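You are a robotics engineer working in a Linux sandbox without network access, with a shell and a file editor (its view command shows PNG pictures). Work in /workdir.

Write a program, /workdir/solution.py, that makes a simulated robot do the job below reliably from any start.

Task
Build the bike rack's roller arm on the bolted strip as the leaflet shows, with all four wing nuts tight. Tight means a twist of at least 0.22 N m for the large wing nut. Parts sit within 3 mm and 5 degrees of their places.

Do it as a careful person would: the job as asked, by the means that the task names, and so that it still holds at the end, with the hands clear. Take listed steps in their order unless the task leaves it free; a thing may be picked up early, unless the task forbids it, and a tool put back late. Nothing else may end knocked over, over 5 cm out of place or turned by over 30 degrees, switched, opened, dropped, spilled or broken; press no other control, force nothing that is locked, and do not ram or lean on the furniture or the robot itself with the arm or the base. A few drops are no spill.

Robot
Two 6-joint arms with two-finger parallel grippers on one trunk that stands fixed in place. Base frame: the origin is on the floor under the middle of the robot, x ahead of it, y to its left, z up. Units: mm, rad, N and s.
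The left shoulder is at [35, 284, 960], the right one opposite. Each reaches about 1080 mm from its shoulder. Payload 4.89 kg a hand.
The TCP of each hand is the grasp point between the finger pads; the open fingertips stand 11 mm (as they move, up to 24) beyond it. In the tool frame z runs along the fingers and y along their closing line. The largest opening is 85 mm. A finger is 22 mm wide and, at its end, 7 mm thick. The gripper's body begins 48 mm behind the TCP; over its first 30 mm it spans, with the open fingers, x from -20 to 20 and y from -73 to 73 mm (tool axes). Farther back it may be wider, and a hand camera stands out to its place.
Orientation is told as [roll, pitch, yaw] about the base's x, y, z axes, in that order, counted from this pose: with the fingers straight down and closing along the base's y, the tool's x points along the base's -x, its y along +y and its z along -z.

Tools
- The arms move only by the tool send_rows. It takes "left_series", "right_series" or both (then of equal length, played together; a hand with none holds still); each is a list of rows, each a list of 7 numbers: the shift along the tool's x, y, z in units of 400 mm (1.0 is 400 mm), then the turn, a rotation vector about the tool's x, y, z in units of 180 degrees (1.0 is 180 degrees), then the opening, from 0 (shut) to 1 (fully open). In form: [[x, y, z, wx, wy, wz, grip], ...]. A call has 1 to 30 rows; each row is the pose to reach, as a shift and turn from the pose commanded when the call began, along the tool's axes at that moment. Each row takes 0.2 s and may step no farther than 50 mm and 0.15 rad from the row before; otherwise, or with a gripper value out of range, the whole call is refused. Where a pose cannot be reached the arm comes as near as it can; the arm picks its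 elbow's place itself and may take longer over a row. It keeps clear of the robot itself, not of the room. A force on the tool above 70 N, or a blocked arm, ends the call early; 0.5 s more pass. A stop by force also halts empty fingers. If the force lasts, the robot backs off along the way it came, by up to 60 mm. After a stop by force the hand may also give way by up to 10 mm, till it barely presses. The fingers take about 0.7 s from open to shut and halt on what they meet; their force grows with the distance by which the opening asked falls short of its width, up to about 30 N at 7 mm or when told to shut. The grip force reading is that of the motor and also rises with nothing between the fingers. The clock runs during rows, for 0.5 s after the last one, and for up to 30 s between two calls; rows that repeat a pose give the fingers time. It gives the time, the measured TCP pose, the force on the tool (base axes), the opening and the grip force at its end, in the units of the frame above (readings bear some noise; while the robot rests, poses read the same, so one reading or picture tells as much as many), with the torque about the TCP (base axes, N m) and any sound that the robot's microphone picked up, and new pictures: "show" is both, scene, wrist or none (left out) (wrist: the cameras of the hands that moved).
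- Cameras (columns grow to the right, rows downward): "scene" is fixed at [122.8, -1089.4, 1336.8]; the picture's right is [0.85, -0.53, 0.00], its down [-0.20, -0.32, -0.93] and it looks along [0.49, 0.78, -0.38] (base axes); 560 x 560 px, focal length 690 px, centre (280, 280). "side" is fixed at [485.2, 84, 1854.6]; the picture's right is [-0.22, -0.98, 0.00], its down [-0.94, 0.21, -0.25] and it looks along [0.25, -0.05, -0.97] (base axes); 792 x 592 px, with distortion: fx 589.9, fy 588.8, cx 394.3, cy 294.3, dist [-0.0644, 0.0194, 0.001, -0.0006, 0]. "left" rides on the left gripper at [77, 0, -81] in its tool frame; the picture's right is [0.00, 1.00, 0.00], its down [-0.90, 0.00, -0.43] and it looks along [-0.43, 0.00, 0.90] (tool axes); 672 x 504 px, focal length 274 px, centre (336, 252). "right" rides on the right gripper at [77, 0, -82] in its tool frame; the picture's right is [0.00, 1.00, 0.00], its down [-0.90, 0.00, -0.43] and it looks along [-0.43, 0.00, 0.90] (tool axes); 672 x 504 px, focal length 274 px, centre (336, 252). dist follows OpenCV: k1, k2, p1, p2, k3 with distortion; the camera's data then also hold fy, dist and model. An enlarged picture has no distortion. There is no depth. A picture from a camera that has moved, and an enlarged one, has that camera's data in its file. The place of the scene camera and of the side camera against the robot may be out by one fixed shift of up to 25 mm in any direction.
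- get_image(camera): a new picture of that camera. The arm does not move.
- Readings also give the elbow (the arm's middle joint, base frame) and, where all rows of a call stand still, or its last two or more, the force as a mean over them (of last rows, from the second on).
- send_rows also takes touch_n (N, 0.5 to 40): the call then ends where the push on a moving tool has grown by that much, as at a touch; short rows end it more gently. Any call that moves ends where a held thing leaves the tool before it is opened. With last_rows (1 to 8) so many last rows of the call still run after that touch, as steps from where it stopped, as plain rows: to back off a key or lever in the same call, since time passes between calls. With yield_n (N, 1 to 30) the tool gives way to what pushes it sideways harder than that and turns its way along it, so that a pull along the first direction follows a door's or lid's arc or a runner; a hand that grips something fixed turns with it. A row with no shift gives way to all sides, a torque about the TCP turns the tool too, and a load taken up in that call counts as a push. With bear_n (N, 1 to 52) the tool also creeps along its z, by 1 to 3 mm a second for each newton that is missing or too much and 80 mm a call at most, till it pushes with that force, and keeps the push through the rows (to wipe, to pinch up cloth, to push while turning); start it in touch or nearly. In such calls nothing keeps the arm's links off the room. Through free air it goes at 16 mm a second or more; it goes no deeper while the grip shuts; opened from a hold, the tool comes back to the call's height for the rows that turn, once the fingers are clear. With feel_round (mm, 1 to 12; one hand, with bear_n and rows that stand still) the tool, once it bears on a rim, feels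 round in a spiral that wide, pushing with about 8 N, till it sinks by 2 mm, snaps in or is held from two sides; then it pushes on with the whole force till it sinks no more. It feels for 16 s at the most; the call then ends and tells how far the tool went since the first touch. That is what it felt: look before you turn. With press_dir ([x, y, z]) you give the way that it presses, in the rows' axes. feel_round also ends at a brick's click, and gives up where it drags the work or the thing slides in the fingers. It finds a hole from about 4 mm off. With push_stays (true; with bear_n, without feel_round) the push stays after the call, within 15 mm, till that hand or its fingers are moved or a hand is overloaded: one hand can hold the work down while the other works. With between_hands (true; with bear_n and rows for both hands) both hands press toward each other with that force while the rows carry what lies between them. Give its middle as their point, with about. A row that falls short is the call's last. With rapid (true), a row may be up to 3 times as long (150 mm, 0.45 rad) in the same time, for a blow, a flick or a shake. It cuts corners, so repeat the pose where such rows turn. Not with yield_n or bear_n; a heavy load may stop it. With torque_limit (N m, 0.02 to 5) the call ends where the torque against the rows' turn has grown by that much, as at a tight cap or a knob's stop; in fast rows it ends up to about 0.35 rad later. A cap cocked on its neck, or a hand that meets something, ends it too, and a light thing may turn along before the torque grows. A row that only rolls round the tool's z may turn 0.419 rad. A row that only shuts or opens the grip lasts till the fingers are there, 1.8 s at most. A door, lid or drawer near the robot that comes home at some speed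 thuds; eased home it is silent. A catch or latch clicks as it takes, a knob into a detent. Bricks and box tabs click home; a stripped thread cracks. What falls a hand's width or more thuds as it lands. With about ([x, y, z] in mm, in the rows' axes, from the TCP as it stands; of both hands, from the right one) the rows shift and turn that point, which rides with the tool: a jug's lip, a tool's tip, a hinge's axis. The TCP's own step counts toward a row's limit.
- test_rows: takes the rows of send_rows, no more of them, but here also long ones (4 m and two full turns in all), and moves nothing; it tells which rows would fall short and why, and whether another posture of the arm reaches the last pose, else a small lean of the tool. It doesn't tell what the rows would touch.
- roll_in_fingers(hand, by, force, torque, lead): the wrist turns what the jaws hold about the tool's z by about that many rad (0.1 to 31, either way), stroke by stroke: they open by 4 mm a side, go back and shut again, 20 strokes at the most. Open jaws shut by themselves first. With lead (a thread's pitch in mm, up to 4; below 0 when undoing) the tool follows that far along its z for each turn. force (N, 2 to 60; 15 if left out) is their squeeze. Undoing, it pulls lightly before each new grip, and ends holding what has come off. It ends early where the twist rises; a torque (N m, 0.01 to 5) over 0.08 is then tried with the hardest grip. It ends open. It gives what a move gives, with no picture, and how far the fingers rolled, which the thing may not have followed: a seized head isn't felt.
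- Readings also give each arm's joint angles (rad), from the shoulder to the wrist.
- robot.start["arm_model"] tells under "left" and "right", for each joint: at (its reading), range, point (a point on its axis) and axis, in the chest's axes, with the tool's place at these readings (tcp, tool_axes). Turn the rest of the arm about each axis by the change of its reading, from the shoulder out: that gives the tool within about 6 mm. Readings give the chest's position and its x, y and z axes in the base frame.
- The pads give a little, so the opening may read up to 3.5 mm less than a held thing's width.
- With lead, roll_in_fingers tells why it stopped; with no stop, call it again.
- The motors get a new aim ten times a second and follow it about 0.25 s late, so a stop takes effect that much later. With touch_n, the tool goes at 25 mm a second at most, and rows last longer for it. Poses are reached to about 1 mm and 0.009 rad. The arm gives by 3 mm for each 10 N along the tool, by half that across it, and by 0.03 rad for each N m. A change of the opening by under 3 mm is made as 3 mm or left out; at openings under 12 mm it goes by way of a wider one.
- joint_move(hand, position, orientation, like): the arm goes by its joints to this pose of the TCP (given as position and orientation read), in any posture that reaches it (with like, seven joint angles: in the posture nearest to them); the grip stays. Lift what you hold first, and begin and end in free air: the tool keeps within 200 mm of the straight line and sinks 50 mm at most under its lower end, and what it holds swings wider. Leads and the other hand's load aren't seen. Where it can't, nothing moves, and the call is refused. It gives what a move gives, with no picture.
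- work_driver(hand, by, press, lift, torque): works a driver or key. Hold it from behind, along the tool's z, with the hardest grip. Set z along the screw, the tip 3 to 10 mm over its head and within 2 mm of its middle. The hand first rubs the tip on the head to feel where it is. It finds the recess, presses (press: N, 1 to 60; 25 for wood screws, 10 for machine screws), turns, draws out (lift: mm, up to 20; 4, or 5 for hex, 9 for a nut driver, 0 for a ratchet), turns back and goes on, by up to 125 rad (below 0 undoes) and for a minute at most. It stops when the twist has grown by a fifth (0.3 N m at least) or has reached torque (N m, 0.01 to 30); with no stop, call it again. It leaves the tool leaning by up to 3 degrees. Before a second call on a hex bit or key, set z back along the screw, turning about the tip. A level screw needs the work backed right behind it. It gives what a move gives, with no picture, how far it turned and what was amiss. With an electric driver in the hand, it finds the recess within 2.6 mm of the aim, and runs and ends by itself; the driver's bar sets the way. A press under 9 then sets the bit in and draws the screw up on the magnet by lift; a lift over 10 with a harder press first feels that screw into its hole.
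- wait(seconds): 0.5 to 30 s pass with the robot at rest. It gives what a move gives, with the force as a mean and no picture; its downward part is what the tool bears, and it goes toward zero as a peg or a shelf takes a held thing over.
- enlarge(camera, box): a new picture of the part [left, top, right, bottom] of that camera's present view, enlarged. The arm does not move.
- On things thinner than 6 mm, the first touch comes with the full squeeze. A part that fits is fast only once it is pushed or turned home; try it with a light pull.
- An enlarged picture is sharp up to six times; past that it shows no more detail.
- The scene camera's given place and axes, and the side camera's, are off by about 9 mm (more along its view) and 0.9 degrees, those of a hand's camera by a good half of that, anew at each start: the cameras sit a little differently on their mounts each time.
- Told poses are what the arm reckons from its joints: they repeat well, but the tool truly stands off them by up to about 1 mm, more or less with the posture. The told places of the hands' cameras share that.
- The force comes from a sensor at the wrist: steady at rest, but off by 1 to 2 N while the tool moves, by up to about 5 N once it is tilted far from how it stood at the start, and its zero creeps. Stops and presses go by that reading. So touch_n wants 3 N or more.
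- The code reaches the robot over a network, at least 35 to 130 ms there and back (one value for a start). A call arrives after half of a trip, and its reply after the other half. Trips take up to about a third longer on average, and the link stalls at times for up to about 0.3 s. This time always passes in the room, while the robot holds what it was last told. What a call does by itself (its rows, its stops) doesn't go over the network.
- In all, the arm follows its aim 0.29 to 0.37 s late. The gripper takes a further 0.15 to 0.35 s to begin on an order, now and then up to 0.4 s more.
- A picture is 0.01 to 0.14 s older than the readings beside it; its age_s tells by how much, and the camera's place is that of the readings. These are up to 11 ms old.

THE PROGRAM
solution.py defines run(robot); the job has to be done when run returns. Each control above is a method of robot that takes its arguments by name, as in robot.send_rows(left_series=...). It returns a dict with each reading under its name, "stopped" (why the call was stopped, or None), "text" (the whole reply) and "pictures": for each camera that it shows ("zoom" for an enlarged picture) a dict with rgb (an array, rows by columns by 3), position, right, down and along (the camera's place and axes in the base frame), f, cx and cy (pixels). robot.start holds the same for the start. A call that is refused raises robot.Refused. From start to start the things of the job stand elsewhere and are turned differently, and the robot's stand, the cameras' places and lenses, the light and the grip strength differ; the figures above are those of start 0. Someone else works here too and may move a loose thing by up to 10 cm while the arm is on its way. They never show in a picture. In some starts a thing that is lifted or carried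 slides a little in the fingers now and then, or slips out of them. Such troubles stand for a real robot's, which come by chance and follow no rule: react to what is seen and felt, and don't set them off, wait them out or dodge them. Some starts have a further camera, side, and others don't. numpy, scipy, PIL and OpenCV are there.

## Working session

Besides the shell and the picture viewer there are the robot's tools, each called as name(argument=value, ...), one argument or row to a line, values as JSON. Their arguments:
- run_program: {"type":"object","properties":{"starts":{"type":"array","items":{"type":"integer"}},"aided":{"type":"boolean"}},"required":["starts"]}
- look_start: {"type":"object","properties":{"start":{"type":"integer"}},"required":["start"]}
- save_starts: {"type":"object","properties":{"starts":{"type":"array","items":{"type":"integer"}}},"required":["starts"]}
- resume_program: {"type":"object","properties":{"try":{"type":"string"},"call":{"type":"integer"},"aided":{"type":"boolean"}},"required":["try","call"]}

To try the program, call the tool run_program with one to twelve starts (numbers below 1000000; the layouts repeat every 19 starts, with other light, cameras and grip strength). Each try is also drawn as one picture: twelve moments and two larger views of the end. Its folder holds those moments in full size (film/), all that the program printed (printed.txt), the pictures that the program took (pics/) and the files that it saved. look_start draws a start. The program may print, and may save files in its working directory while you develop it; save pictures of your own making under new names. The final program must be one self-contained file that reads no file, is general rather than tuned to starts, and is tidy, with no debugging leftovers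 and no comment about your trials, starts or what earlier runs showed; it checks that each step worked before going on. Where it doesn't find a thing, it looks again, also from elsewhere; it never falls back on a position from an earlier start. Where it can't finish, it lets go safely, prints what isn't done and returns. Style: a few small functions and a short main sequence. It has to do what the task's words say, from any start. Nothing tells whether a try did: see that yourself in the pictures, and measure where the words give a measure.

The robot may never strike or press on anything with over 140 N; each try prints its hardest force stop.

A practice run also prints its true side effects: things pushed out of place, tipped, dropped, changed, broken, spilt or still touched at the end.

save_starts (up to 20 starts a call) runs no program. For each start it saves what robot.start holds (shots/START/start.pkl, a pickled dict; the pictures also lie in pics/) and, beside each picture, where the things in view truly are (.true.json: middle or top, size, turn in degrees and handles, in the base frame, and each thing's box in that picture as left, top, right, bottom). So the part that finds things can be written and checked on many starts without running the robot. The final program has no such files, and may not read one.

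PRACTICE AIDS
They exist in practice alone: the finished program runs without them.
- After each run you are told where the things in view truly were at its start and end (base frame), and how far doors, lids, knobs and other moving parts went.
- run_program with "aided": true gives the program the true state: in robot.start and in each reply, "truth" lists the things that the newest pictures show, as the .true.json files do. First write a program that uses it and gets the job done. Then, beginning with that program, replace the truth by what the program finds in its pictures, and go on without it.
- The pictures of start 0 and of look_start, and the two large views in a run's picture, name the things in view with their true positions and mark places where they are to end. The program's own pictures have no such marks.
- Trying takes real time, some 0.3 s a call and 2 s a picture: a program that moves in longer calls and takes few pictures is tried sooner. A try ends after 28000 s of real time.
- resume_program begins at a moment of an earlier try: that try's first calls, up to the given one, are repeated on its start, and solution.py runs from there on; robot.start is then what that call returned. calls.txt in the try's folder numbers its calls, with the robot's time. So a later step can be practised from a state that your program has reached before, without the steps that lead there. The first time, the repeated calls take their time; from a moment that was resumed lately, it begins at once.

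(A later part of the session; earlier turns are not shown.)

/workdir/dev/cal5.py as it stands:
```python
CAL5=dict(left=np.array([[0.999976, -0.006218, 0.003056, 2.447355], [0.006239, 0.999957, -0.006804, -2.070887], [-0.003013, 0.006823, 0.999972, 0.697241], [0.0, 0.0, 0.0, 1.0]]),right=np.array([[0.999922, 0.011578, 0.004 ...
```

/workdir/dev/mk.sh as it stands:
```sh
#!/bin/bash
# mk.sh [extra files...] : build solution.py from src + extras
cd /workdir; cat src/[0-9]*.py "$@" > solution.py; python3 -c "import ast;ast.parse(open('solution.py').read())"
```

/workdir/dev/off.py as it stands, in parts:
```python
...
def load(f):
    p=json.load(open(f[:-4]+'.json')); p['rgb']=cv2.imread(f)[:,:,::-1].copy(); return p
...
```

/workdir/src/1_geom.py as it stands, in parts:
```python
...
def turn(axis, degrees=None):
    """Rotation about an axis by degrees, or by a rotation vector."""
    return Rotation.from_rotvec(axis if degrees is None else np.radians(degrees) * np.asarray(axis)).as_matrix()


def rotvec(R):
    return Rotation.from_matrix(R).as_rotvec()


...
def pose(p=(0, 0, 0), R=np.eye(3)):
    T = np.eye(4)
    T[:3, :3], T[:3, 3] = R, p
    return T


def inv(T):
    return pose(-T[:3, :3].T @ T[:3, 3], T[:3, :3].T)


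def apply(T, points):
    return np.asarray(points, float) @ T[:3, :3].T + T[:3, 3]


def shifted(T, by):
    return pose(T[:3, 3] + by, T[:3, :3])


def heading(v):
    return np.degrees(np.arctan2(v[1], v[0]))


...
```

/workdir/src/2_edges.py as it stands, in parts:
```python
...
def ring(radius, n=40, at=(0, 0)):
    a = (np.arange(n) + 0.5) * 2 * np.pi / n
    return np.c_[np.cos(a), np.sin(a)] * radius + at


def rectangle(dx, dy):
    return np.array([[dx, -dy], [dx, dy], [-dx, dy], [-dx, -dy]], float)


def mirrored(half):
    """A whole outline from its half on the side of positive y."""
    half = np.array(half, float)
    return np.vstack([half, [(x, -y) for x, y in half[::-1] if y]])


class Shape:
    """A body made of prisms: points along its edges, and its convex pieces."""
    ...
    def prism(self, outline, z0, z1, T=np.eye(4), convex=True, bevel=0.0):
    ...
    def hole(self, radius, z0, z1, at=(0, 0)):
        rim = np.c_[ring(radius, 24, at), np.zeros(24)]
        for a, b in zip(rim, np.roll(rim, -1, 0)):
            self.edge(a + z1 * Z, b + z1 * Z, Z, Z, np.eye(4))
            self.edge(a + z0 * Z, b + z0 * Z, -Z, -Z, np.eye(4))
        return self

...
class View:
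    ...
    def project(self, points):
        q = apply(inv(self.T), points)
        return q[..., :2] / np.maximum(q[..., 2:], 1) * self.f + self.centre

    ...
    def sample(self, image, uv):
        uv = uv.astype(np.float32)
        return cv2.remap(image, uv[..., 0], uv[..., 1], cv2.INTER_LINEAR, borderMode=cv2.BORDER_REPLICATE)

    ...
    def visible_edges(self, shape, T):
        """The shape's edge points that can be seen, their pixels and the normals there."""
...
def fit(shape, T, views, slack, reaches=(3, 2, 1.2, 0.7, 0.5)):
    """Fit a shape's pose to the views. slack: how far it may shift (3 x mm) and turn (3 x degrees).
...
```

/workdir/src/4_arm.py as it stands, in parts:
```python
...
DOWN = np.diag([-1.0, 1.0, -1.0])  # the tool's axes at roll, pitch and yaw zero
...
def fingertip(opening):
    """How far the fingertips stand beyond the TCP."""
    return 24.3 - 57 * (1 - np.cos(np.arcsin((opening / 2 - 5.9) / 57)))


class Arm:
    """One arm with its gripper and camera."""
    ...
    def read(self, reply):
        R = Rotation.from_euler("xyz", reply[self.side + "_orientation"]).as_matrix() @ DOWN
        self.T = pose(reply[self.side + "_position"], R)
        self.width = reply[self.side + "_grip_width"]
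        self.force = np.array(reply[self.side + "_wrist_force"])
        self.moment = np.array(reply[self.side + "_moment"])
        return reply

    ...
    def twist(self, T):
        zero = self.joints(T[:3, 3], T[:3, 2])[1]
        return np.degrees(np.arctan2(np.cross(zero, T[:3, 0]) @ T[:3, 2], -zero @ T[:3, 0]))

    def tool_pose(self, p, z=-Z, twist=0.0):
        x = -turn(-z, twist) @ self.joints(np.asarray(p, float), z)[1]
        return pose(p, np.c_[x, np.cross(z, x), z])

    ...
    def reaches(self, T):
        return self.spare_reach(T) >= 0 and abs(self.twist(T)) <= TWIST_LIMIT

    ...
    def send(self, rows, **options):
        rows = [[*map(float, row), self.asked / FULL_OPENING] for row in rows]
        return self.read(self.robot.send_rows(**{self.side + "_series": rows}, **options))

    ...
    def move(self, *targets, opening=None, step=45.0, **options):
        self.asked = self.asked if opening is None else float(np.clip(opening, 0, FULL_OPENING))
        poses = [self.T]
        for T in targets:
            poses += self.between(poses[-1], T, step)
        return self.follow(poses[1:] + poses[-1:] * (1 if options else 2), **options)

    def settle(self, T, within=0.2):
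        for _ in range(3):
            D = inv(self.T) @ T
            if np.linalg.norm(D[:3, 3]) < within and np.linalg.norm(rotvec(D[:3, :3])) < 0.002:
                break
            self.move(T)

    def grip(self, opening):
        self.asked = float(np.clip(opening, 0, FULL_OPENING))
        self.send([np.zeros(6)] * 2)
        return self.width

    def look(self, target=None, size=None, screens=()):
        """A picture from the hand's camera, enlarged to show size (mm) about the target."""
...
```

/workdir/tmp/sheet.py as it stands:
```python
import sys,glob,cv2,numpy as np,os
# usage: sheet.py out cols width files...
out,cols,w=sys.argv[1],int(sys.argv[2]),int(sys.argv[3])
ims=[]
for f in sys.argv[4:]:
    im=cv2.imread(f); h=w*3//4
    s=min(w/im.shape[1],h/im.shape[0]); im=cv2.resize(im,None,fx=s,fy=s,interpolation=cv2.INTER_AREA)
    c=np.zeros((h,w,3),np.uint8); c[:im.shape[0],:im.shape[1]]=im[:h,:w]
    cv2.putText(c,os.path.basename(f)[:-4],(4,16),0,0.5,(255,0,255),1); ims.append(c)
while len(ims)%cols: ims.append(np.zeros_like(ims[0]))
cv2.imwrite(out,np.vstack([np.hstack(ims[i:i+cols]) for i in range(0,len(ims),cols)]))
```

run_program(
  starts=[5],
)

```text
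start 5: the program ran to its end; ended at 49 s after 30 calls; force stops 0; side effects: none; picture: runs/005_start5/film.png
truly, at the start (base frame, mm): tyre flange middle [499.0, 384.0, 756.0], turned 123.0 degrees; tyre flange middle [528.0, 81.0, 756.0], turned -171.0 degrees; oiled roller middle [649.0, 167.0, 782.0], turned 37.0 degrees; tyre flange middle [674.0, 358.0, 756.0], turned -166.0 degrees; tyre flange middle [523.0, 284.0, 756.0], turned 11.0 degrees; oiled roller middle [614.0, 98.0, 782.0], turned 26.0 degrees; short spacer middle [510.0, -184.0, 767.0], turned -59.0 degrees; short spacer middle [801.0, -414.0, 767.0], turned -45.0 degrees; short spacer middle [523.0, -476.0, 767.0], turned 87.0 degrees; short spacer middle [587.0, -492.0, 767.0], turned 56.0 degrees; tyre fork middle [742.0, 265.0, 771.0], turned -90.0 degrees; cover strip middle [770.0, -65.0, 771.0], turned -90.0 degrees; wide washer middle [670.0, -300.0, 765.0], turned -90.0 degrees; wide washer middle [670.0, -355.0, 765.0], turned -90.0 degrees; wide washer middle [670.0, -410.0, 765.0], turned -90.0 degrees; wide washer middle [670.0, -465.0, 765.0], turned -90.0 degrees
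truly, at the end (base frame, mm): tyre flange middle [499.0, 384.0, 756.0], turned 123.0 degrees; tyre flange middle [528.0, 81.0, 756.0], turned -171.0 degrees; oiled roller middle [649.0, 167.0, 782.0], turned 37.0 degrees; tyre flange middle [674.0, 358.0, 756.0], turned -166.0 degrees; tyre flange middle [523.0, 284.0, 756.0], turned 11.0 degrees; oiled roller middle [614.0, 98.0, 782.0], turned 26.0 degrees; short spacer middle [510.0, -184.0, 767.0], turned -59.0 degrees; short spacer middle [801.0, -414.0, 767.0], turned -45.0 degrees; short spacer middle [523.0, -476.0, 767.0], turned 87.0 degrees; short spacer middle [587.0, -492.0, 767.0], turned 56.0 degrees; tyre fork middle [742.0, 265.0, 771.0], turned -90.0 degrees; cover strip middle [770.0, -65.0, 771.0], turned -90.0 degrees; wide washer middle [670.0, -300.0, 765.0], turned -90.0 degrees; wide washer middle [670.0, -355.0, 765.0], turned -90.0 degrees; wide washer middle [670.0, -410.0, 765.0], turned -90.0 degrees; wide washer middle [670.0, -465.0, 765.0], turned -90.0 degrees
816.9663813955307 134.00686000000002 100.00087 242.03169678557435 817.1337769993922 -133.97559999999996 99.93534000000001 242.05094016684507
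True -49.10288032069647
hover [ 541.6 -359.3  814.6] tw -49 w 54.4 F [ 1.7 -0.3 -1.3] M [0.2  0.09 0.2 ] 
down [ 542.  -358.2  774.6] tw -49 w 54.1 F [ 1.7 -0.1 -1.6] M [0.22 0.1  0.2 ] 
shut [ 543.  -358.8  775.3] tw -49 w 0.0 F [ 1.6 -1.3  3. ] M [0.31 0.11 0.21] 
up [ 542.3 -357.7  839.4] tw -50 w 0.0 F [ 1.8 -0.9 -2.3] M [0.36 0.11 0.19] 
True 15.863774498050995 [ 0.52654078  0.36868783 -0.76604444]
over [ 508.  -109.1  787.4] tw 16 w 0.0 F [ 2.  -2.6  0.9] M [0.28 0.22 0.25] 
set [ 507.2 -108.   776.9] tw 16 w 0.0 F [ 1.9 -3.   1.1] M [0.33 0.16 0.3 ] stopped in row 10 (right hand): the force on the tool changed by as much as was asked; the commanded pose now lies on the row's line, as far along as the tool got
look [520.2 -99.5 845.4] tw 14 w 53.7 F [-0.5  0.1  0. ] M [ 0.   -0.09  0.02]
```

```bash
cd /workdir; f=($(ls runs/005_start5/pics/*.png | tail -n +5)); python3 tmp/sheet.py tmp/s1.png 4 400 ${f[@]:0:8}; cat runs/005_start5/calls.txt | tr '\n' ';'
```

```text
1 3.4 s send_rows;2 10.2 s send_rows;3 11.6 s send_rows;4 13.0 s send_rows;5 14.4 s send_rows;6 14.5 s enlarge;7 17.1 s send_rows;8 17.2 s enlarge;9 19.4 s send_rows;10 19.5 s enlarge;11 20.7 s send_rows;12 20.8 s enlarge;13 24.6 s send_rows;14 30.6 s send_rows;15 32.0 s send_rows;16 33.3 s send_rows;17 34.7 s send_rows;18 34.8 s enlarge;19 37.5 s send_rows;20 39.5 s send_rows;21 39.6 s enlarge;22 41.6 s send_rows;23 44.5 s send_rows;24 45.9 s send_rows;25 47.3 s send_rows;26 48.7 s send_rows;27 48.8 s enlarge;28 48.9 s enlarge;29 49.1 s get_image;30 49.2 s get_image;
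```

View /workdir/tmp/s1.png

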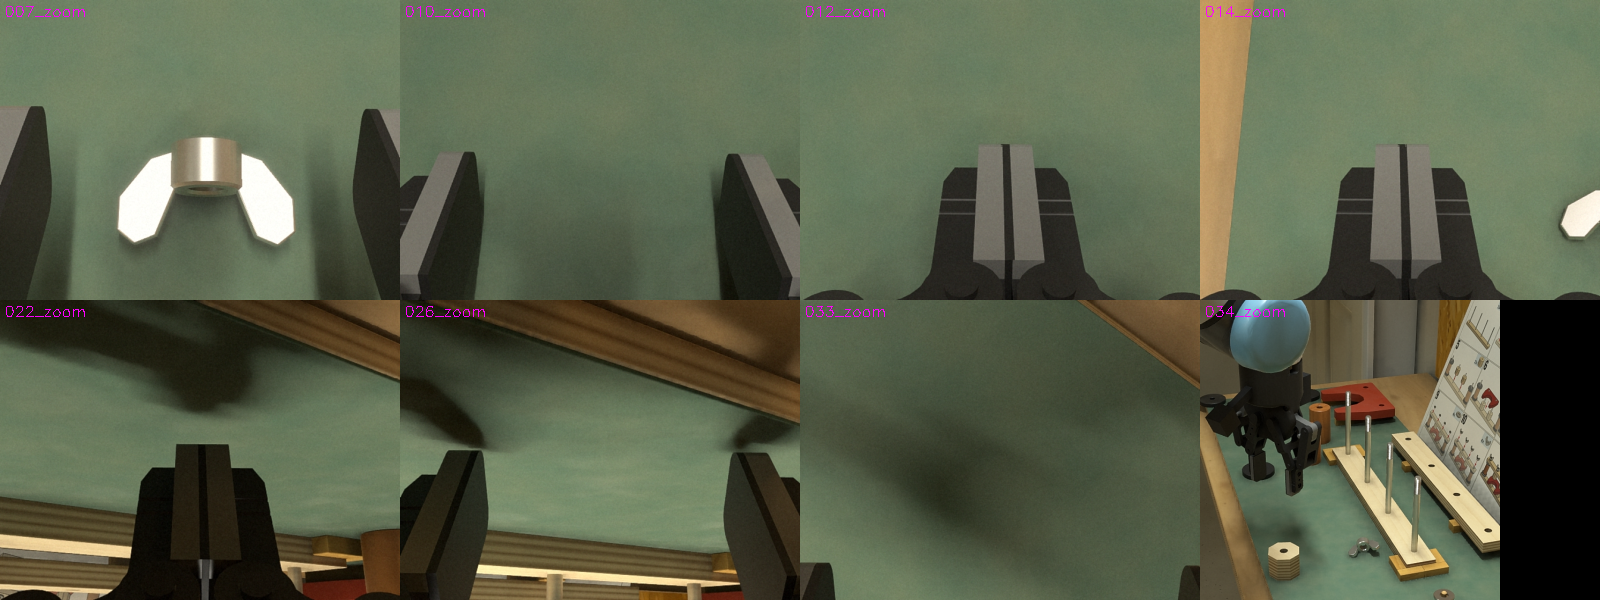

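```bash
cd /workdir
cat >> src/2_edges.py <<'E'


def search(shape, guesses, view, radius, keep=4):
    """Slide each guessed pose sideways by up to radius (mm); gives the poses that match the picture best."""
    middle = guesses[0][:3, 3]
    scale = view.f / apply(inv(view.T), middle)[2]
    k = min(1.0, 1.5 / scale)
    tone = cv2.GaussianBlur(cv2.resize(view.tone, None, fx=k, fy=k, interpolation=cv2.INTER_AREA), (0, 0), 0.6)
    g = (cv2.Sobel(tone, cv2.CV_32F, 1, 0) + 1j * cv2.Sobel(tone, cv2.CV_32F, 0, 1)) / 4
    field = (g * g).sum(2) / ((abs(g) ** 2).sum(2) + 0.7 ** 2)
    field = cv2.GaussianBlur(np.dstack([field.real, field.imag]).astype(np.float32), (0, 0), 1.2)
    ticks = np.arange(-radius, radius + 0.1, 1.2)
    shifts = np.array([(x, y, 0) for x in ticks for y in ticks if np.hypot(x, y) <= radius + 0.6])
    ranked = []
    for T in guesses:
        _, uv, normal = view.visible_edges(shape, T)
        if len(uv) < 12:
            continue
        some = slice(None, None, max(1, len(uv) // 80))
        uv, doubled = uv[some], (normal[some] @ [1, 1j]) ** 2
        centre = apply(T, np.vstack(shape.corners).mean(0))
        moved = uv + (view.project(centre + shifts) - view.project(centre))[:, None]
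        seen = view.sample(field, (moved + 0.5) * k - 0.5)
        match = (seen[..., 0] * doubled.real + seen[..., 1] * doubled.imag).mean(1)
        ranked.append((match.max(), shifted(T, shifts[match.argmax()])))
    return [T for _, T in sorted(ranked, key=lambda entry: -entry[0])[:keep]]
E
cat > src/3_parts.py <<'E'


# ---------------------------------------------------------------- the kit

BOLT_Y = (141.5, 45.0, -45.0, -141.5)  # along the strip
BOLT_TOP, BOARD, PITCH = 119.3, 15.0, 1.25
WING = [(7.7, 2.9), (12.9, 4.6), (19.7, 13.2), (19.7, 20.35), (15.85, 23.2), (11.6, 21.7), (6.5, 10.0)]
FORK = [(18.8, 66), (-30, 66), (-84.8, 54), (-84.8, 36), (-40, 28), (-22.4, 14), (-19.2, 0)]
HEIGHT = dict(flange=8.0, roller=60.0, spacer=30.5, fork=BOARD, cover=BOARD, washer=3.0, nut=23.2)


def disc(radius, height, hole, sides=40, bevel=0.0):
    return Shape().prism(ring(radius, sides), 0, height, bevel=bevel).hole(hole, 0, height)


def drilled(shape, ys):
    for y in ys:
        shape.hole(4.7, 0, BOARD, (0, y))
    return shape


def wing_nut():
    shape = Shape(1.0).prism(ring(8.25, 32), 0, 11.7, bevel=0.6).hole(4.2, 0, 11.7)
    for s in (1, -1):
        shape.prism(WING, -2, 2, pose(R=np.c_[s * Y, Z, s * X]))
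    return shape


def tyre_fork():
    shape = drilled(Shape(2.5).prism(mirrored(FORK), 0, BOARD, convex=False), BOLT_Y[1:3])
    prong = np.array([(-20, 20), *FORK[1:5]])
    for piece in (rectangle(19, 66), prong, prong[::-1] * [1, -1]):
        shape.hulls += Shape().prism(piece, 0, BOARD).hulls
    return shape


SHAPE = dict(flange=disc(24.9, 8, 4.65, bevel=0.5), roller=disc(17.5, 60, 5.05, bevel=0.4),
             spacer=disc(20.05, 30.5, 4.6, sides=8), washer=disc(11.95, 3, 5.1, bevel=0.5),
             fork=tyre_fork(), nut=wing_nut(),
             cover=drilled(Shape(3.0).prism(rectangle(19, 166.5), 0, BOARD), BOLT_Y),
             tip=Shape(1.0).prism(ring(4, 24), -21.6, -1.5).hole(3, 0, 0))
E
cat > dev/e2.py <<'E'

def say(A,t,r=None): print(t,A.T[:3,3].round(1),'tw',round(A.twist(A.T)),'w',A.width,'F',A.force,'M',A.moment,r or '')
def find_nut(A,p,z0,radius):
    v=A.look(np.r_[p[:2],z0+8],60+2*radius)
    G=[pose([*p[:2],z0+8.25],turn(Z,a)@turn(Y,-90))@pose([0,0,-11]) for a in range(0,360,12)]
    T,s=max((fit(SHAPE['nut'],T,[v],[3,3,0.3,1,1,10]) for T in search(SHAPE['nut'],G,v,radius)),key=lambda t:t[1])
    print('nut',T[:3,3],T[:3,2],s); return T
def run(robot):
    np.set_printoptions(precision=2,suppress=True,linewidth=200)
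    A=Arm.__new__(Arm); 
    import pickle
    st=pickle.load(open('/workdir/shots/5/start.pkl','rb')); now=robot.start
    class F: start=st
    A=Arm(F,'right'); A.robot=robot; A.read(now); A.mount=CAL5['right']
    T0=A.tool_pose([560,-380,880]); A.move(T0,opening=54)
    def err(T): D=inv(T)@A.T; return np.r_[(A.T-T)[:3,3],1000*T[:3,:3]@rotvec(D[:3,:3])]
    print('arrive',err(T0))
    for k in range(2): A.read(robot.wait(seconds=0.5)); print('wait',err(T0))
    cmd=np.zeros(3)
    for d in [(.3,0,0),(.3,0,0),(.3,0,0),(-.3,0,0),(-.3,0,0),(-1,0,0),(0,.3,0),(0,.3,0),(0,1,0),(0,-.5,0),(0,0,-.5),(0,0,-.5),(0,0,-10),(0,0,10),(0,0,-10),(0,0,10),(10,0,0),(-10,0,0),(0,10,0),(0,-10,0)]:
        cmd+=d; A.send([np.r_[T0[:3,:3].T@d/400,0,0,0]]*2); print(d,err(shifted(T0,cmd)),A.force)
    v=A.look()
    find_nut(A,np.array([580,-350]),751.1,50)
E
dev/mk.sh dev/cal5.py dev/e2.py
```

```text
(no output)
```

resume_program(
  try="runs/005_start5",
  call=11,
)

```text
start 5: the program ran to its end; ended at 52 s after 25 calls; force stops 0; side effects: none; picture: runs/006_start5/film.png
truly, at the start (base frame, mm): tyre flange middle [499.0, 384.0, 756.0], turned 123.0 degrees; tyre flange middle [528.0, 81.0, 756.0], turned -171.0 degrees; oiled roller middle [649.0, 167.0, 782.0], turned 37.0 degrees; tyre flange middle [674.0, 358.0, 756.0], turned -166.0 degrees; tyre flange middle [523.0, 284.0, 756.0], turned 11.0 degrees; oiled roller middle [614.0, 98.0, 782.0], turned 26.0 degrees; short spacer middle [510.0, -184.0, 767.0], turned -59.0 degrees; short spacer middle [801.0, -414.0, 767.0], turned -45.0 degrees; short spacer middle [523.0, -476.0, 767.0], turned 87.0 degrees; short spacer middle [587.0, -492.0, 767.0], turned 56.0 degrees; tyre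 fork middle [742.0, 265.0, 771.0], turned -90.0 degrees; cover strip middle [770.0, -65.0, 771.0], turned -90.0 degrees; wide washer middle [670.0, -300.0, 765.0], turned -90.0 degrees; wide washer middle [670.0, -355.0, 765.0], turned -90.0 degrees; wide washer middle [670.0, -410.0, 765.0], turned -90.0 degrees; wide washer middle [670.0, -465.0, 765.0], turned -90.0 degrees
truly, at the end (base frame, mm): tyre flange middle [499.0, 384.0, 756.0], turned 123.0 degrees; tyre flange middle [528.0, 81.0, 756.0], turned -171.0 degrees; oiled roller middle [649.0, 167.0, 782.0], turned 37.0 degrees; tyre flange middle [674.0, 358.0, 756.0], turned -166.0 degrees; tyre flange middle [523.0, 284.0, 756.0], turned 11.0 degrees; oiled roller middle [614.0, 98.0, 782.0], turned 26.0 degrees; short spacer middle [510.0, -184.0, 767.0], turned -59.0 degrees; short spacer middle [801.0, -414.0, 767.0], turned -45.0 degrees; short spacer middle [523.0, -476.0, 767.0], turned 87.0 degrees; short spacer middle [587.0, -492.0, 767.0], turned 56.0 degrees; tyre fork middle [742.0, 265.0, 771.0], turned -90.0 degrees; cover strip middle [770.0, -65.0, 771.0], turned -90.0 degrees; wide washer middle [670.0, -300.0, 765.0], turned -90.0 degrees; wide washer middle [670.0, -355.0, 765.0], turned -90.0 degrees; wide washer middle [670.0, -410.0, 765.0], turned -90.0 degrees; wide washer middle [670.0, -465.0, 765.0], turned -90.0 degrees
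arrive [-0.1   0.8   0.3   1.4  -3.32  2.45]
wait [-0.1   0.8   0.3   1.4  -3.32  0.45]
wait [-0.1   0.8   0.3   1.4  -3.32  0.45]
(0.3, 0, 0) [-0.4   0.8   0.3   1.4  -3.32  0.45] [-1.1  0.4  0.6]
(0.3, 0, 0) [ 0.1   0.3   0.2   1.4  -3.32  0.45] [-0.8  0.1  0.2]
(0.3, 0, 0) [-0.2   0.3   0.2   1.4  -3.32  0.45] [-0.4  0.3  0. ]
(-0.3, 0, 0) [ 0.1   0.3   0.2   1.4  -3.32  0.45] [-0.9  0.   0. ]
(-0.3, 0, 0) [ 0.4   0.3   0.2   1.4  -3.32  0.45] [-0.6 -0.1  0.1]
(-1, 0, 0) [ 0.2  -0.3   0.5   1.4  -3.32  0.45] [ 0.3 -0.3  0.1]
(0, 0.3, 0) [ 0.3   0.5   0.4   1.4  -3.32  0.45] [-0.5  0.1  0.3]
(0, 0.3, 0) [-0.5   0.2   0.3   1.4  -3.32  2.45] [-0.6  0.2  0.2]
(0, 1, 0) [ 0.    0.4   0.4   1.4  -3.32  0.45] [-0.6 -0.4 -0.4]
(0, -0.5, 0) [ 0.    0.9   0.4   1.4  -3.32  0.45] [-0.7 -0.3 -0.2]
(0, 0, -0.5) [-0.4   0.1   0.3   1.4  -3.32  0.45] [-0.3  0.  -0.8]
(0, 0, -0.5) [-0.4   0.1   0.8   1.4  -3.32  0.45] [-0.5 -0.2 -0.5]
(0, 0, -10) [-0.4   0.1   0.3   1.4  -3.32  0.45] [-0.7  0.5  0.3]
(0, 0, 10) [-0.5   0.1   0.3   1.4  -3.32  0.45] [-0.7 -0.2 -0.2]
(0, 0, -10) [-0.5   0.1   0.    1.59 -2.34  0.45] [-0.6  0.4 -0.1]
(0, 0, 10) [-0.3  -0.1   0.1   1.4  -3.32  0.45] [-0.5  0.   0.1]
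(10, 0, 0) [-0.6   0.9   0.2   1.59 -2.34  0.45] [-0.5  0.7 -0.2]
(-10, 0, 0) [-0.2   0.    0.1   1.4  -3.32  0.45] [-0.7  0.2 -0.4]
(0, 10, 0) [-0.5   0.5   0.1   1.4  -3.32  2.45] [-0.3  0.2  0.1]
(0, -10, 0) [-0.2   0.2   0.    1.4  -3.32  0.45] [0.3 0.6 0.2]
nut [ 565.7  -378.41  759.43] [ 0.19 -0.98  0.  ] 0.4617720875551384
```

```bash
cd /workdir
cat > dev/hack.py <<'E'

def say(A,t,r=None): print(t,A.T[:3,3].round(1),'tw',round(A.twist(A.T)),'w',A.width,'F',A.force,'M',A.moment,(r or '')[:150])
def arm5(robot,side):
    import pickle
    np.set_printoptions(precision=2,suppress=True,linewidth=200)
    class F: start=pickle.load(open('/workdir/shots/5/start.pkl','rb'))
    A=Arm(F,side); A.robot=robot; A.read(robot.start); A.mount=CAL5[side]; return A
E
cat > dev/e3.py <<'E'
def run(robot):
    A=arm5(robot,'right'); z0=751.1
    N=pose([565.7,-378.41,z0+8.25],turn(Z,heading([.19,-.98])+180)@turn(Y,-90)); print(N)
    th=45; z=-(np.cos(np.radians(th))*X+np.sin(np.radians(th))*Z); x=np.cross(Y,z)
    if x@X<0: x=-x
    R=np.c_[x,np.cross(z,x),z]
    c=np.array([-5.5,0,fingertip(39.4)-5.0])
    G=pose(np.array([0,0,16.8])-R@c,R)
    P=N@G; print(A.reaches(P),A.twist(P))
    A.move(shifted(P,[0,0,100]),shifted(P,[0,0,20]),opening=54); A.settle(shifted(P,[0,0,20]),0.5); say(A,'hover')
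    r=A.move(P,touch_n=6); say(A,'down',r); v=A.look(N[:3,3],70); N2,s=fit(SHAPE['nut'],N,[v],[2,2,.2,1,1,5]); print(N2[:3,3],s)
    A.grip(0); say(A,'shut'); A.look(N[:3,3],70)
    r=A.move(shifted(P,[0,0,150])); say(A,'up',r); v=A.look((A.T@inv(G))[:3,3],70)
    N2,s=fit(SHAPE['nut'],A.T@inv(G),[v],[2,2,2,8,8,8]); print('in hand',(G@inv(A.T)@N2)[:3,3],np.degrees(rotvec((G@inv(A.T)@N2)[:3,:3])),s)
    U=pose([540,-80,z0],turn(Z,215)); Q=U@G; print(A.reaches(Q),A.twist(Q),Q[:3,2])
    r=A.move(shifted(Q,[0,0,150]),shifted(Q,[0,0,10])); A.settle(shifted(Q,[0,0,10]),.5); say(A,'over',r); v=A.look((A.T@inv(G))[:3,3],70)
    N2,s=fit(SHAPE['nut'],A.T@inv(G),[v],[2,2,2,8,8,8]); print('in hand',(G@inv(A.T)@N2)[:3,3],np.degrees(rotvec((G@inv(A.T)@N2)[:3,:3])),s)
    r=A.move(shifted(Q,[0,0,-2]),touch_n=5,step=2); say(A,'set',r)
    A.grip(54); A.look(U[:3,3],70)
    A.move(shifted(A.T,[0,0,100]))
    G2=pose([0,0,10+fingertip(39.4)],turn(Z,180)@DOWN); P=U@G2
    A.move(shifted(P,[0,0,40])); v=A.look(U[:3,3]+10*Z,70); say(A,'look')
    U,s=fit(SHAPE['nut'],U,[v],[3,3,.2,.1,.1,8]); print(U[:3,3],heading(U[:3,0]),s); P=U@G2
    A.move(shifted(P,[0,0,12])); A.settle(shifted(P,[0,0,12]),.4); r=A.move(P,touch_n=6); say(A,'down',r); A.look(U[:3,3]+10*Z,70)
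    A.grip(0); say(A,'shut'); r=A.move(shifted(P,[0,0,140])); say(A,'up',r)
    v=A.look(apply(A.T@inv(G2),10*Z),70); N2,s=fit(SHAPE['nut'],A.T@inv(G2),[v],[2,2,2,5,5,5]); D=G2@inv(A.T)@N2; print('in hand',D[:3,3],np.degrees(rotvec(D[:3,:3])),s)
    B=pose([668.32,-110.19,869.9]); Q=A.tool_pose(B[:3,3]+G2[:3,3],twist=0)
    A.move(shifted(Q,[0,0,25])); v=A.look(B[:3,3]+10*Z,80); B2,s=fit(SHAPE['tip'],B,[v],[2,2,.3,0,0,0]); print('bolt',B2[:3,3],s)
    A.move(shifted(Q,[0,0,4])); A.settle(shifted(Q,[0,0,4]),.3); say(A,'above'); print(Q[:3,3]); A.look(B[:3,3]+5*Z,60)
E
dev/mk.sh dev/cal5.py dev/hack.py dev/e3.py
```

```text
(no output)
```

resume_program(
  try="runs/006_start5",
  call=12,
)

```text
start 5: the program ran to its end; ended at 86 s after 38 calls; force stops 0; side effects: arm nut3 is still touched; picture: runs/007_start5/film.png
truly, at the start (base frame, mm): tyre flange middle [499.0, 384.0, 756.0], turned 123.0 degrees; tyre flange middle [528.0, 81.0, 756.0], turned -171.0 degrees; oiled roller middle [649.0, 167.0, 782.0], turned 37.0 degrees; tyre flange middle [674.0, 358.0, 756.0], turned -166.0 degrees; tyre flange middle [523.0, 284.0, 756.0], turned 11.0 degrees; oiled roller middle [614.0, 98.0, 782.0], turned 26.0 degrees; short spacer middle [510.0, -184.0, 767.0], turned -59.0 degrees; short spacer middle [801.0, -414.0, 767.0], turned -45.0 degrees; short spacer middle [523.0, -476.0, 767.0], turned 87.0 degrees; short spacer middle [587.0, -492.0, 767.0], turned 56.0 degrees; tyre fork middle [742.0, 265.0, 771.0], turned -90.0 degrees; cover strip middle [770.0, -65.0, 771.0], turned -90.0 degrees; wide washer middle [670.0, -300.0, 765.0], turned -90.0 degrees; wide washer middle [670.0, -355.0, 765.0], turned -90.0 degrees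; wide washer middle [670.0, -410.0, 765.0], turned -90.0 degrees; wide washer middle [670.0, -465.0, 765.0], turned -90.0 degrees
truly, at the end (base frame, mm): tyre flange middle [499.0, 384.0, 756.0], turned 123.0 degrees; tyre flange middle [528.0, 81.0, 756.0], turned -171.0 degrees; oiled roller middle [649.0, 167.0, 782.0], turned 37.0 degrees; tyre flange middle [674.0, 358.0, 756.0], turned -166.0 degrees; tyre flange middle [523.0, 284.0, 756.0], turned 11.0 degrees; oiled roller middle [614.0, 98.0, 782.0], turned 26.0 degrees; short spacer middle [510.0, -184.0, 767.0], turned -59.0 degrees; short spacer middle [801.0, -414.0, 767.0], turned -45.0 degrees; short spacer middle [523.0, -476.0, 767.0], turned 87.0 degrees; short spacer middle [587.0, -492.0, 767.0], turned 56.0 degrees; tyre fork middle [742.0, 265.0, 771.0], turned -90.0 degrees; cover strip middle [770.0, -65.0, 771.0], turned -90.0 degrees; wide washer middle [670.0, -300.0, 765.0], turned -90.0 degrees; wide washer middle [670.0, -355.0, 765.0], turned -90.0 degrees; wide washer middle [670.0, -410.0, 765.0], turned -90.0 degrees; wide washer middle [670.0, -465.0, 765.0], turned -90.0 degrees
[[  -0.     -0.98    0.19  565.7 ]
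 [   0.     -0.19   -0.98 -378.41]
 [   1.      0.      0.    759.35]
 [   0.      0.      0.      1.  ]]
True -39.83357903196311
hover [ 570.  -403.5  795.7] tw -40 w 53.7 F [ 1.4 -0.2 -2.2] M [0.25 0.14 0.14] 
down [ 571.  -402.9  775.4] tw -40 w 53.7 F [ 1.2  0.6 -2.3] M [0.18 0.12 0.16] 
[ 565.09 -378.51  759.3 ] 0.5981944440639878
shut [ 571.  -403.   775.6] tw -40 w 39.1 F [ 1.3  0.5 -2.1] M [0.19 0.14 0.18] 
up [ 570.1 -403.1  925.3] tw -40 w 39.1 F [ 1.4  1.  -2.7] M [0.16 0.14 0.15] 
in hand [ 1.62  1.63 -1.4 ] [ 0.97 -8.05 -0.9 ] 0.6674410172748735
True 13.728943265072674 [ 0.58  0.41 -0.71]
over [526.5 -89.9 787.1] tw 14 w 39.1 F [ 1.4 -3.1  0.3] M [0.32 0.13 0.31] 
in hand [ 1.33 -0.02 -1.07] [ 0.82 -2.06  2.83] 0.6610778363779567
set [526.4 -89.7 777.2] tw 14 w 39.1 F [ 2.1 -3.1  2.9] M [0.31 0.23 0.34] stopped in row 10 (right hand): the force on the tool changed by as much as was asked; the commanded pose now lies on the row's line, as far along as 
look [540.3 -80.9 823.9] tw 13 w 53.7 F [-0.1  0.2 -0.5] M [ 0.   -0.03  0.03] 
[538.61 -80.85 751.09] -140.50857235225203 0.28864429758359206
down [538.  -80.8 783.9] tw 18 w 53.7 F [-0.5  0.2 -0.1] M [ 0.01 -0.11  0.02] 
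shut [538.1 -80.8 784.2] tw 18 w 40.1 F [-0.8  0.   2.6] M [ 0.01 -0.13  0.01] 
up [538.2 -80.9 923.3] tw 17 w 40.1 F [-0.4  0.2  0. ] M [-0.02 -0.07 -0.01] 
in hand [-0.58 -0.87 -2.06] [ 2.28 -3.5   0.93] 0.43259466121988005
bolt [ 668.62 -110.22  869.9 ] 0.7907369716810863
above [ 667.7 -110.8  907.2] tw 0 w 40.1 F [-0.4  0.8 -1. ] M [-0.09 -0.05  0.02] 
[ 668.32 -110.19  902.5 ]
```

```bash
cd /workdir; f=($(ls runs/007_start5/pics/*.png | tail -n 10)); python3 tmp/sheet.py tmp/s1.png 5 360 ${f[@]}; tail -3 runs/007_start5/calls.txt
```

```text
48 84.5 s send_rows
49 85.9 s send_rows
50 86.0 s enlarge
```

View /workdir/tmp/s1.png

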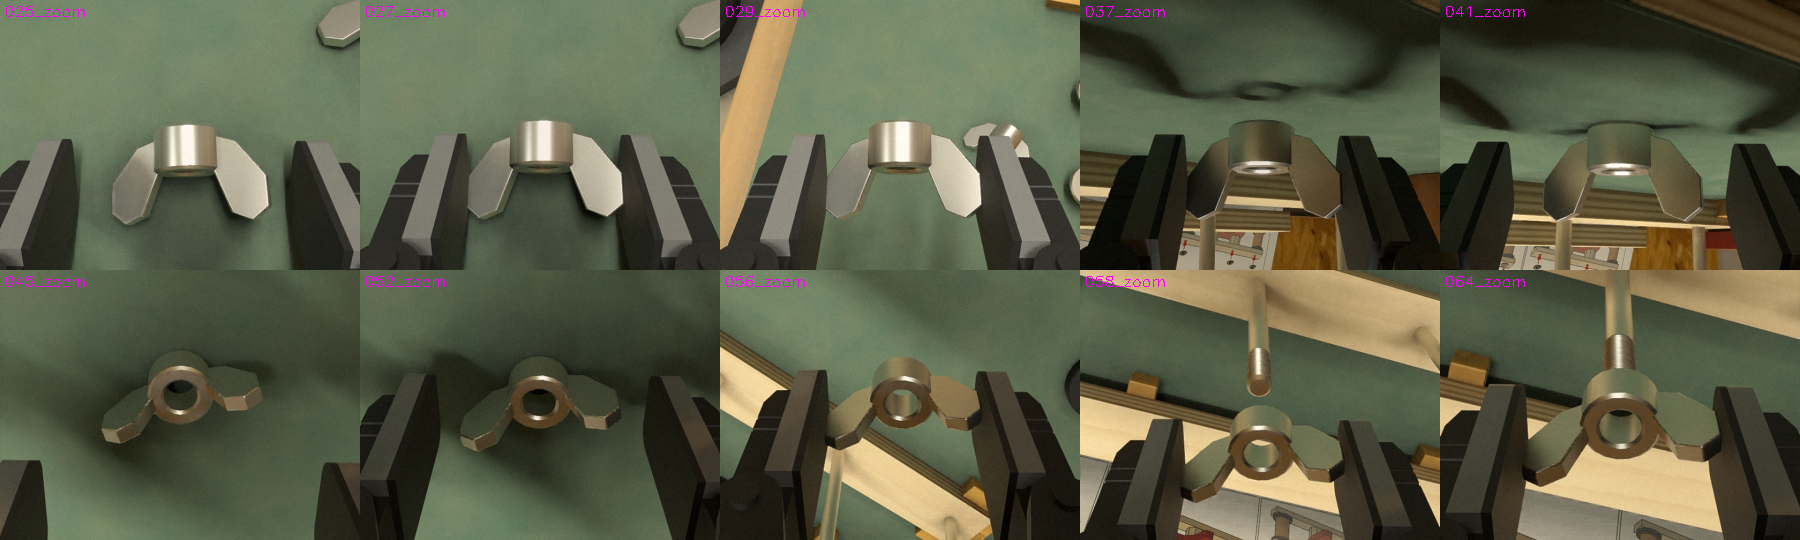

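```bash
cd /workdir
cat > dev/e4.py <<'E'
def run(robot):
    A=arm5(robot,'right'); A.asked=0; z0=751.1
    G2=pose([0,0,10+fingertip(39.4)],turn(Z,180)@DOWN)
    B=pose([668.62,-110.22,869.9]); Q=A.tool_pose(B[:3,3]+G2[:3,3],twist=150)
    A.move(shifted(Q,[0,0,25])); v=A.look(B[:3,3]+10*Z,80); B,s=fit(SHAPE['tip'],B,[v],[2,2,.3,0,0,0]); print('bolt',B[:3,3],s)
    N0=A.T@inv(G2)
    N,s=max((fit(SHAPE['nut'],T,[v],[2,2,.3,.5,.5,8]) for T in search(SHAPE['nut'],[N0@pose(R=turn(Z,a)) for a in range(-30,31,6)],v,3)),key=lambda t:t[1])
    H=inv(A.T)@N; print('in hand',H[:3,3],np.degrees(rotvec((G2@H)[:3,:3])),s)
    Q=shifted(A.T,B[:3,3]-N[:3,3]); print(Q[:3,3])
    A.move(shifted(Q,[0,0,3])); A.settle(shifted(Q,[0,0,3]),.3); say(A,'above')
    r=A.move(shifted(Q,[0,0,-6]),touch_n=5,step=1.5); say(A,'touch',r); A.look(B[:3,3]+5*Z,60)
    for k in range(4):
        r=A.send([[0,0,0,0,0,i*0.25/np.pi] for i in range(1,6)],bear_n=5,torque_limit=0.25); say(A,'turn',r['stopped'])
        if k==0: print(r['text'][-400:])
    A.look(B[:3,3]+5*Z,60)
    r=A.send([[0,0,-2/400,0,0,0]]*3,touch_n=6); say(A,'pull',r['stopped'])
    r=A.send([[0,0,1/400,0,0,0]]*2); say(A,'back',r['stopped'])
    r=A.read(robot.roll_in_fingers(hand='right',by=12.0,lead=1.25,force=30,torque=0.3)); say(A,'roll',r['stopped']); print([ (k,r[k]) for k in r if not k.startswith(('left','right_','chest','text','pict'))])
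    A.look(B[:3,3]+5*Z,60)
E
dev/mk.sh dev/cal5.py dev/hack.py dev/e4.py
```

```text
(no output)
```

resume_program(
  try="runs/007_start5",
  call=46,
)

```text
start 5: the program ran to its end; ended at 162 s after 18 calls; force stops 0; side effects: none; picture: runs/008_start5/film.png
truly, at the start (base frame, mm): tyre flange middle [499.0, 384.0, 756.0], turned 123.0 degrees; tyre flange middle [528.0, 81.0, 756.0], turned -171.0 degrees; oiled roller middle [649.0, 167.0, 782.0], turned 37.0 degrees; tyre flange middle [674.0, 358.0, 756.0], turned -166.0 degrees; tyre flange middle [523.0, 284.0, 756.0], turned 11.0 degrees; oiled roller middle [614.0, 98.0, 782.0], turned 26.0 degrees; short spacer middle [510.0, -184.0, 767.0], turned -59.0 degrees; short spacer middle [801.0, -414.0, 767.0], turned -45.0 degrees; short spacer middle [523.0, -476.0, 767.0], turned 87.0 degrees; short spacer middle [587.0, -492.0, 767.0], turned 56.0 degrees; tyre fork middle [742.0, 265.0, 771.0], turned -90.0 degrees; cover strip middle [770.0, -65.0, 771.0], turned -90.0 degrees; wide washer middle [670.0, -300.0, 765.0], turned -90.0 degrees; wide washer middle [670.0, -355.0, 765.0], turned -90.0 degrees; wide washer middle [670.0, -410.0, 765.0], turned -90.0 degrees; wide washer middle [670.0, -465.0, 765.0], turned -90.0 degrees
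truly, at the end (base frame, mm): tyre flange middle [499.0, 384.0, 756.0], turned 123.0 degrees; tyre flange middle [528.0, 81.0, 756.0], turned -171.0 degrees; oiled roller middle [649.0, 167.0, 782.0], turned 37.0 degrees; tyre flange middle [674.0, 358.0, 756.0], turned -166.0 degrees; tyre flange middle [523.0, 284.0, 756.0], turned 11.0 degrees; oiled roller middle [614.0, 98.0, 782.0], turned 26.0 degrees; short spacer middle [510.0, -184.0, 767.0], turned -59.0 degrees; short spacer middle [801.0, -414.0, 767.0], turned -45.0 degrees; short spacer middle [523.0, -476.0, 767.0], turned 87.0 degrees; short spacer middle [587.0, -492.0, 767.0], turned 56.0 degrees; tyre fork middle [742.0, 265.0, 771.0], turned -90.0 degrees; cover strip middle [770.0, -65.0, 771.0], turned -90.0 degrees; wide washer middle [670.0, -300.0, 765.0], turned -90.0 degrees; wide washer middle [670.0, -355.0, 765.0], turned -90.0 degrees; wide washer middle [670.0, -410.0, 765.0], turned -90.0 degrees; wide washer middle [670.0, -465.0, 765.0], turned -90.0 degrees
bolt [ 668.62 -110.35  869.92] 0.7598521677715112
in hand [-1.71  1.06 32.76] [-0.82  0.05 12.69] 0.7097573112626684
[ 670.55 -109.77  902.68]
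above [ 670.5 -110.6  905.9] tw 150 w 40.1 F [-0.6  0.6  0.4] M [-0.08 -0.11  0.02] 
touch [ 670.5 -109.7  900.6] tw 150 w 39.4 F [-0.5  0.3  0.1] M [ 0.05 -0.09 -0.02] stopped in row 10 (right hand): the force on the tool changed by as much as was asked; the commanded pose now lies on the row's line, as far along as 
turn [ 670.3 -110.7  900.3] tw 78 w 39.4 F [-1.7 -1.5  5.3] M [-0.21  0.03  0.05] 
642]
right_wrist_force: [-1.7, -1.5, 5.3]
right_moment: [-0.21, 0.03, 0.05]
right_grip_width: 39.4
right_gripper_force: 37.7
right_joint angles: [0.274, 0.555, 0.0, 1.491, 2.04, 1.576, -1.368]
right_elbow: [273.0, -353.0, 1320.9]
right joints allow a turn about the tool's z of: [4.363, -1.571]
chest position: [0.0, -0.1, 960.1]
chest axes: [[1.0, 0.0, 0.0001], [0.0, 1.0, 0.0], [-0.0001, 0.0, 1.0]]
turn [ 670.2 -109.5  898.9] tw 13 w 16.0 F [-0.6  0.9 -0.6] M [-0.03 -0.01 -0.01] stopped in row 5 (right hand): the held thing left the tool; the commanded pose is now the measured one
turn [ 670.2 -110.   898.6] tw -58 w 15.6 F [-1.  -0.1  3.3] M [0.04 0.05 0.03] 
turn [ 670.7 -110.   898.5] tw -130 w 15.6 F [-1.7 -2.3  4.3] M [ 0.07 -0.06  0.04] 
pull [ 670.6 -109.9  898.5] tw -130 w 15.6 F [-0.9  0.2  0.3] M [ 0.02 -0.13 -0.03] 
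back [ 670.5 -109.9  898.4] tw -130 w 15.6 F [-1.  -0.1  3.1] M [ 0.05 -0.09 -0.04] 
roll [ 669.7 -109.6  898.2] tw -97 w 24.8 F [-0.5  0.   0.5] M [ 0.03 -0.12  0.02] 
[('stopped', None), ('clock', 161.5), ('fingers rolled', 12.008), ('strokes', 5)]
```

```bash
cd /workdir; f=($(ls runs/008_start5/pics/*.png | tail -n 4)); python3 tmp/sheet.py tmp/s1.png 4 450 ${f[@]}; tail -12 runs/008_start5/calls.txt | tr '\n' ';'
```

```text
53 96.0 s send_rows;54 98.6 s send_rows;55 98.7 s enlarge;56 100.6 s send_rows;57 102.5 s send_rows;58 104.3 s send_rows;59 106.1 s send_rows;60 106.2 s enlarge;61 107.6 s send_rows;62 108.8 s send_rows;63 161.5 s roll_in_fingers;64 161.6 s enlarge;
```

View /workdir/tmp/s1.png

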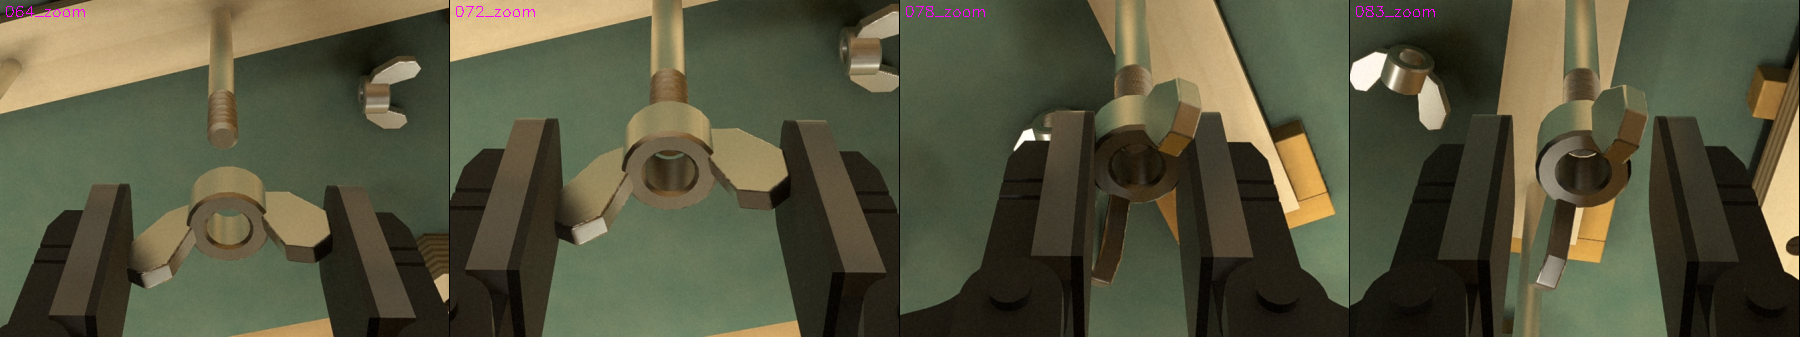

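```bash
cd /workdir
grep -n enlarge runs/007_start5/calls.txt | tail -6 | tr '\n' ';'
cat > dev/e5.py <<'E'
def run(robot):
    A=arm5(robot,'right'); A.asked=54; z0=751.1
    U=pose([540,-80,z0],turn(Z,215)); v=A.look(U[:3,3]+10*Z,70)
    U,s=max((fit(SHAPE['nut'],T,[v],[2,2,.2,.1,.1,8]) for T in search(SHAPE['nut'],[U@pose(R=turn(Z,a)) for a in range(0,180,8)],v,6)),key=lambda t:t[1]); print(U[:3,3],heading(U[:3,0]),s)
    G2=pose([0,0,3.5+fingertip(16.5)],turn(Z,90)@DOWN)
    P=min((U@pose(R=turn(Z,a))@G2 for a in (0,180)),key=lambda T:abs(A.twist(T)))
    A.move(shifted(P,[0,0,25]),opening=30); A.move(P); A.settle(P,.4); say(A,'down'); v=A.look(U[:3,3]+10*Z,60)
    U,s=fit(SHAPE['nut'],U,[v],[2,2,.2,.1,.1,8]); print(U[:3,3],heading(U[:3,0]),s); H=inv(A.T)@U; print('pre',H[:3,3])
    A.grip(0); say(A,'shut')
    B=pose([668.62,-110.3,869.9]); Q=A.tool_pose(B[:3,3]+G2[:3,3],twist=160)
    A.move(shifted(P,[0,0,150]),shifted(Q,[0,0,25])); v=A.look(B[:3,3]+15*Z,80); B,s=fit(SHAPE['tip'],B,[v],[2,2,.3,0,0,0]); print('bolt',B[:3,3],s)
    N,s=fit(SHAPE['nut'],A.T@H,[v],[1,2,.3,.5,.5,8]); H=inv(A.T)@N; print('in hand',H[:3,3],s)
    Q=shifted(A.T,B[:3,3]-N[:3,3]); print(Q[:3,3])
    A.move(shifted(Q,[0,0,2])); A.settle(shifted(Q,[0,0,2]),.4); say(A,'above')
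    r=A.move(shifted(Q,[0,0,-5]),touch_n=5,step=1.5); say(A,'touch',r)
    for k in range(3):
        r=A.send([[0,0,0,0,0,i*0.37/np.pi] for i in range(1,6)],bear_n=5); say(A,'turn',r['stopped'])
    A.look(B[:3,3]+5*Z,60)
    r=A.send([[0,0,-i*1/400,0,0,0] for i in range(1,5)],touch_n=8); say(A,'pull',r['stopped'])
    r=A.send([[0,0,0,0,0,0]]*3,bear_n=2); say(A,'back',r['stopped'])
    for k in range(4):
        A.grip(50); A.send([[0,0,0,0,0,-i/8] for i in range(1,9)]); A.grip(0); say(A,'regrip')
        r=A.send([[0,0,i/8*.625/400,0,0,i/8] for i in range(1,9)],torque_limit=0.25); say(A,'turn',r['stopped']); print(r['clock'])
    A.grip(50); v=A.look(B[:3,3]+5*Z,60)
    for dz in (-2,-4,-6):
        N,s=max((fit(SHAPE['nut'],T,[v],[.3,.3,3,.5,.5,8]) for T in search(SHAPE['nut'],[B@pose([0,0,dz],turn(Z,a)) for a in range(0,180,8)],v,1)),key=lambda t:t[1]); print((N-B)[:3,3],s)
E
dev/mk.sh dev/cal5.py dev/hack.py dev/e5.py
```

```text
31:31 61.0 s enlarge;34:34 66.3 s enlarge;40:40 73.5 s enlarge;43:43 78.0 s enlarge;45:45 80.3 s enlarge;50:50 86.0 s enlarge;
```

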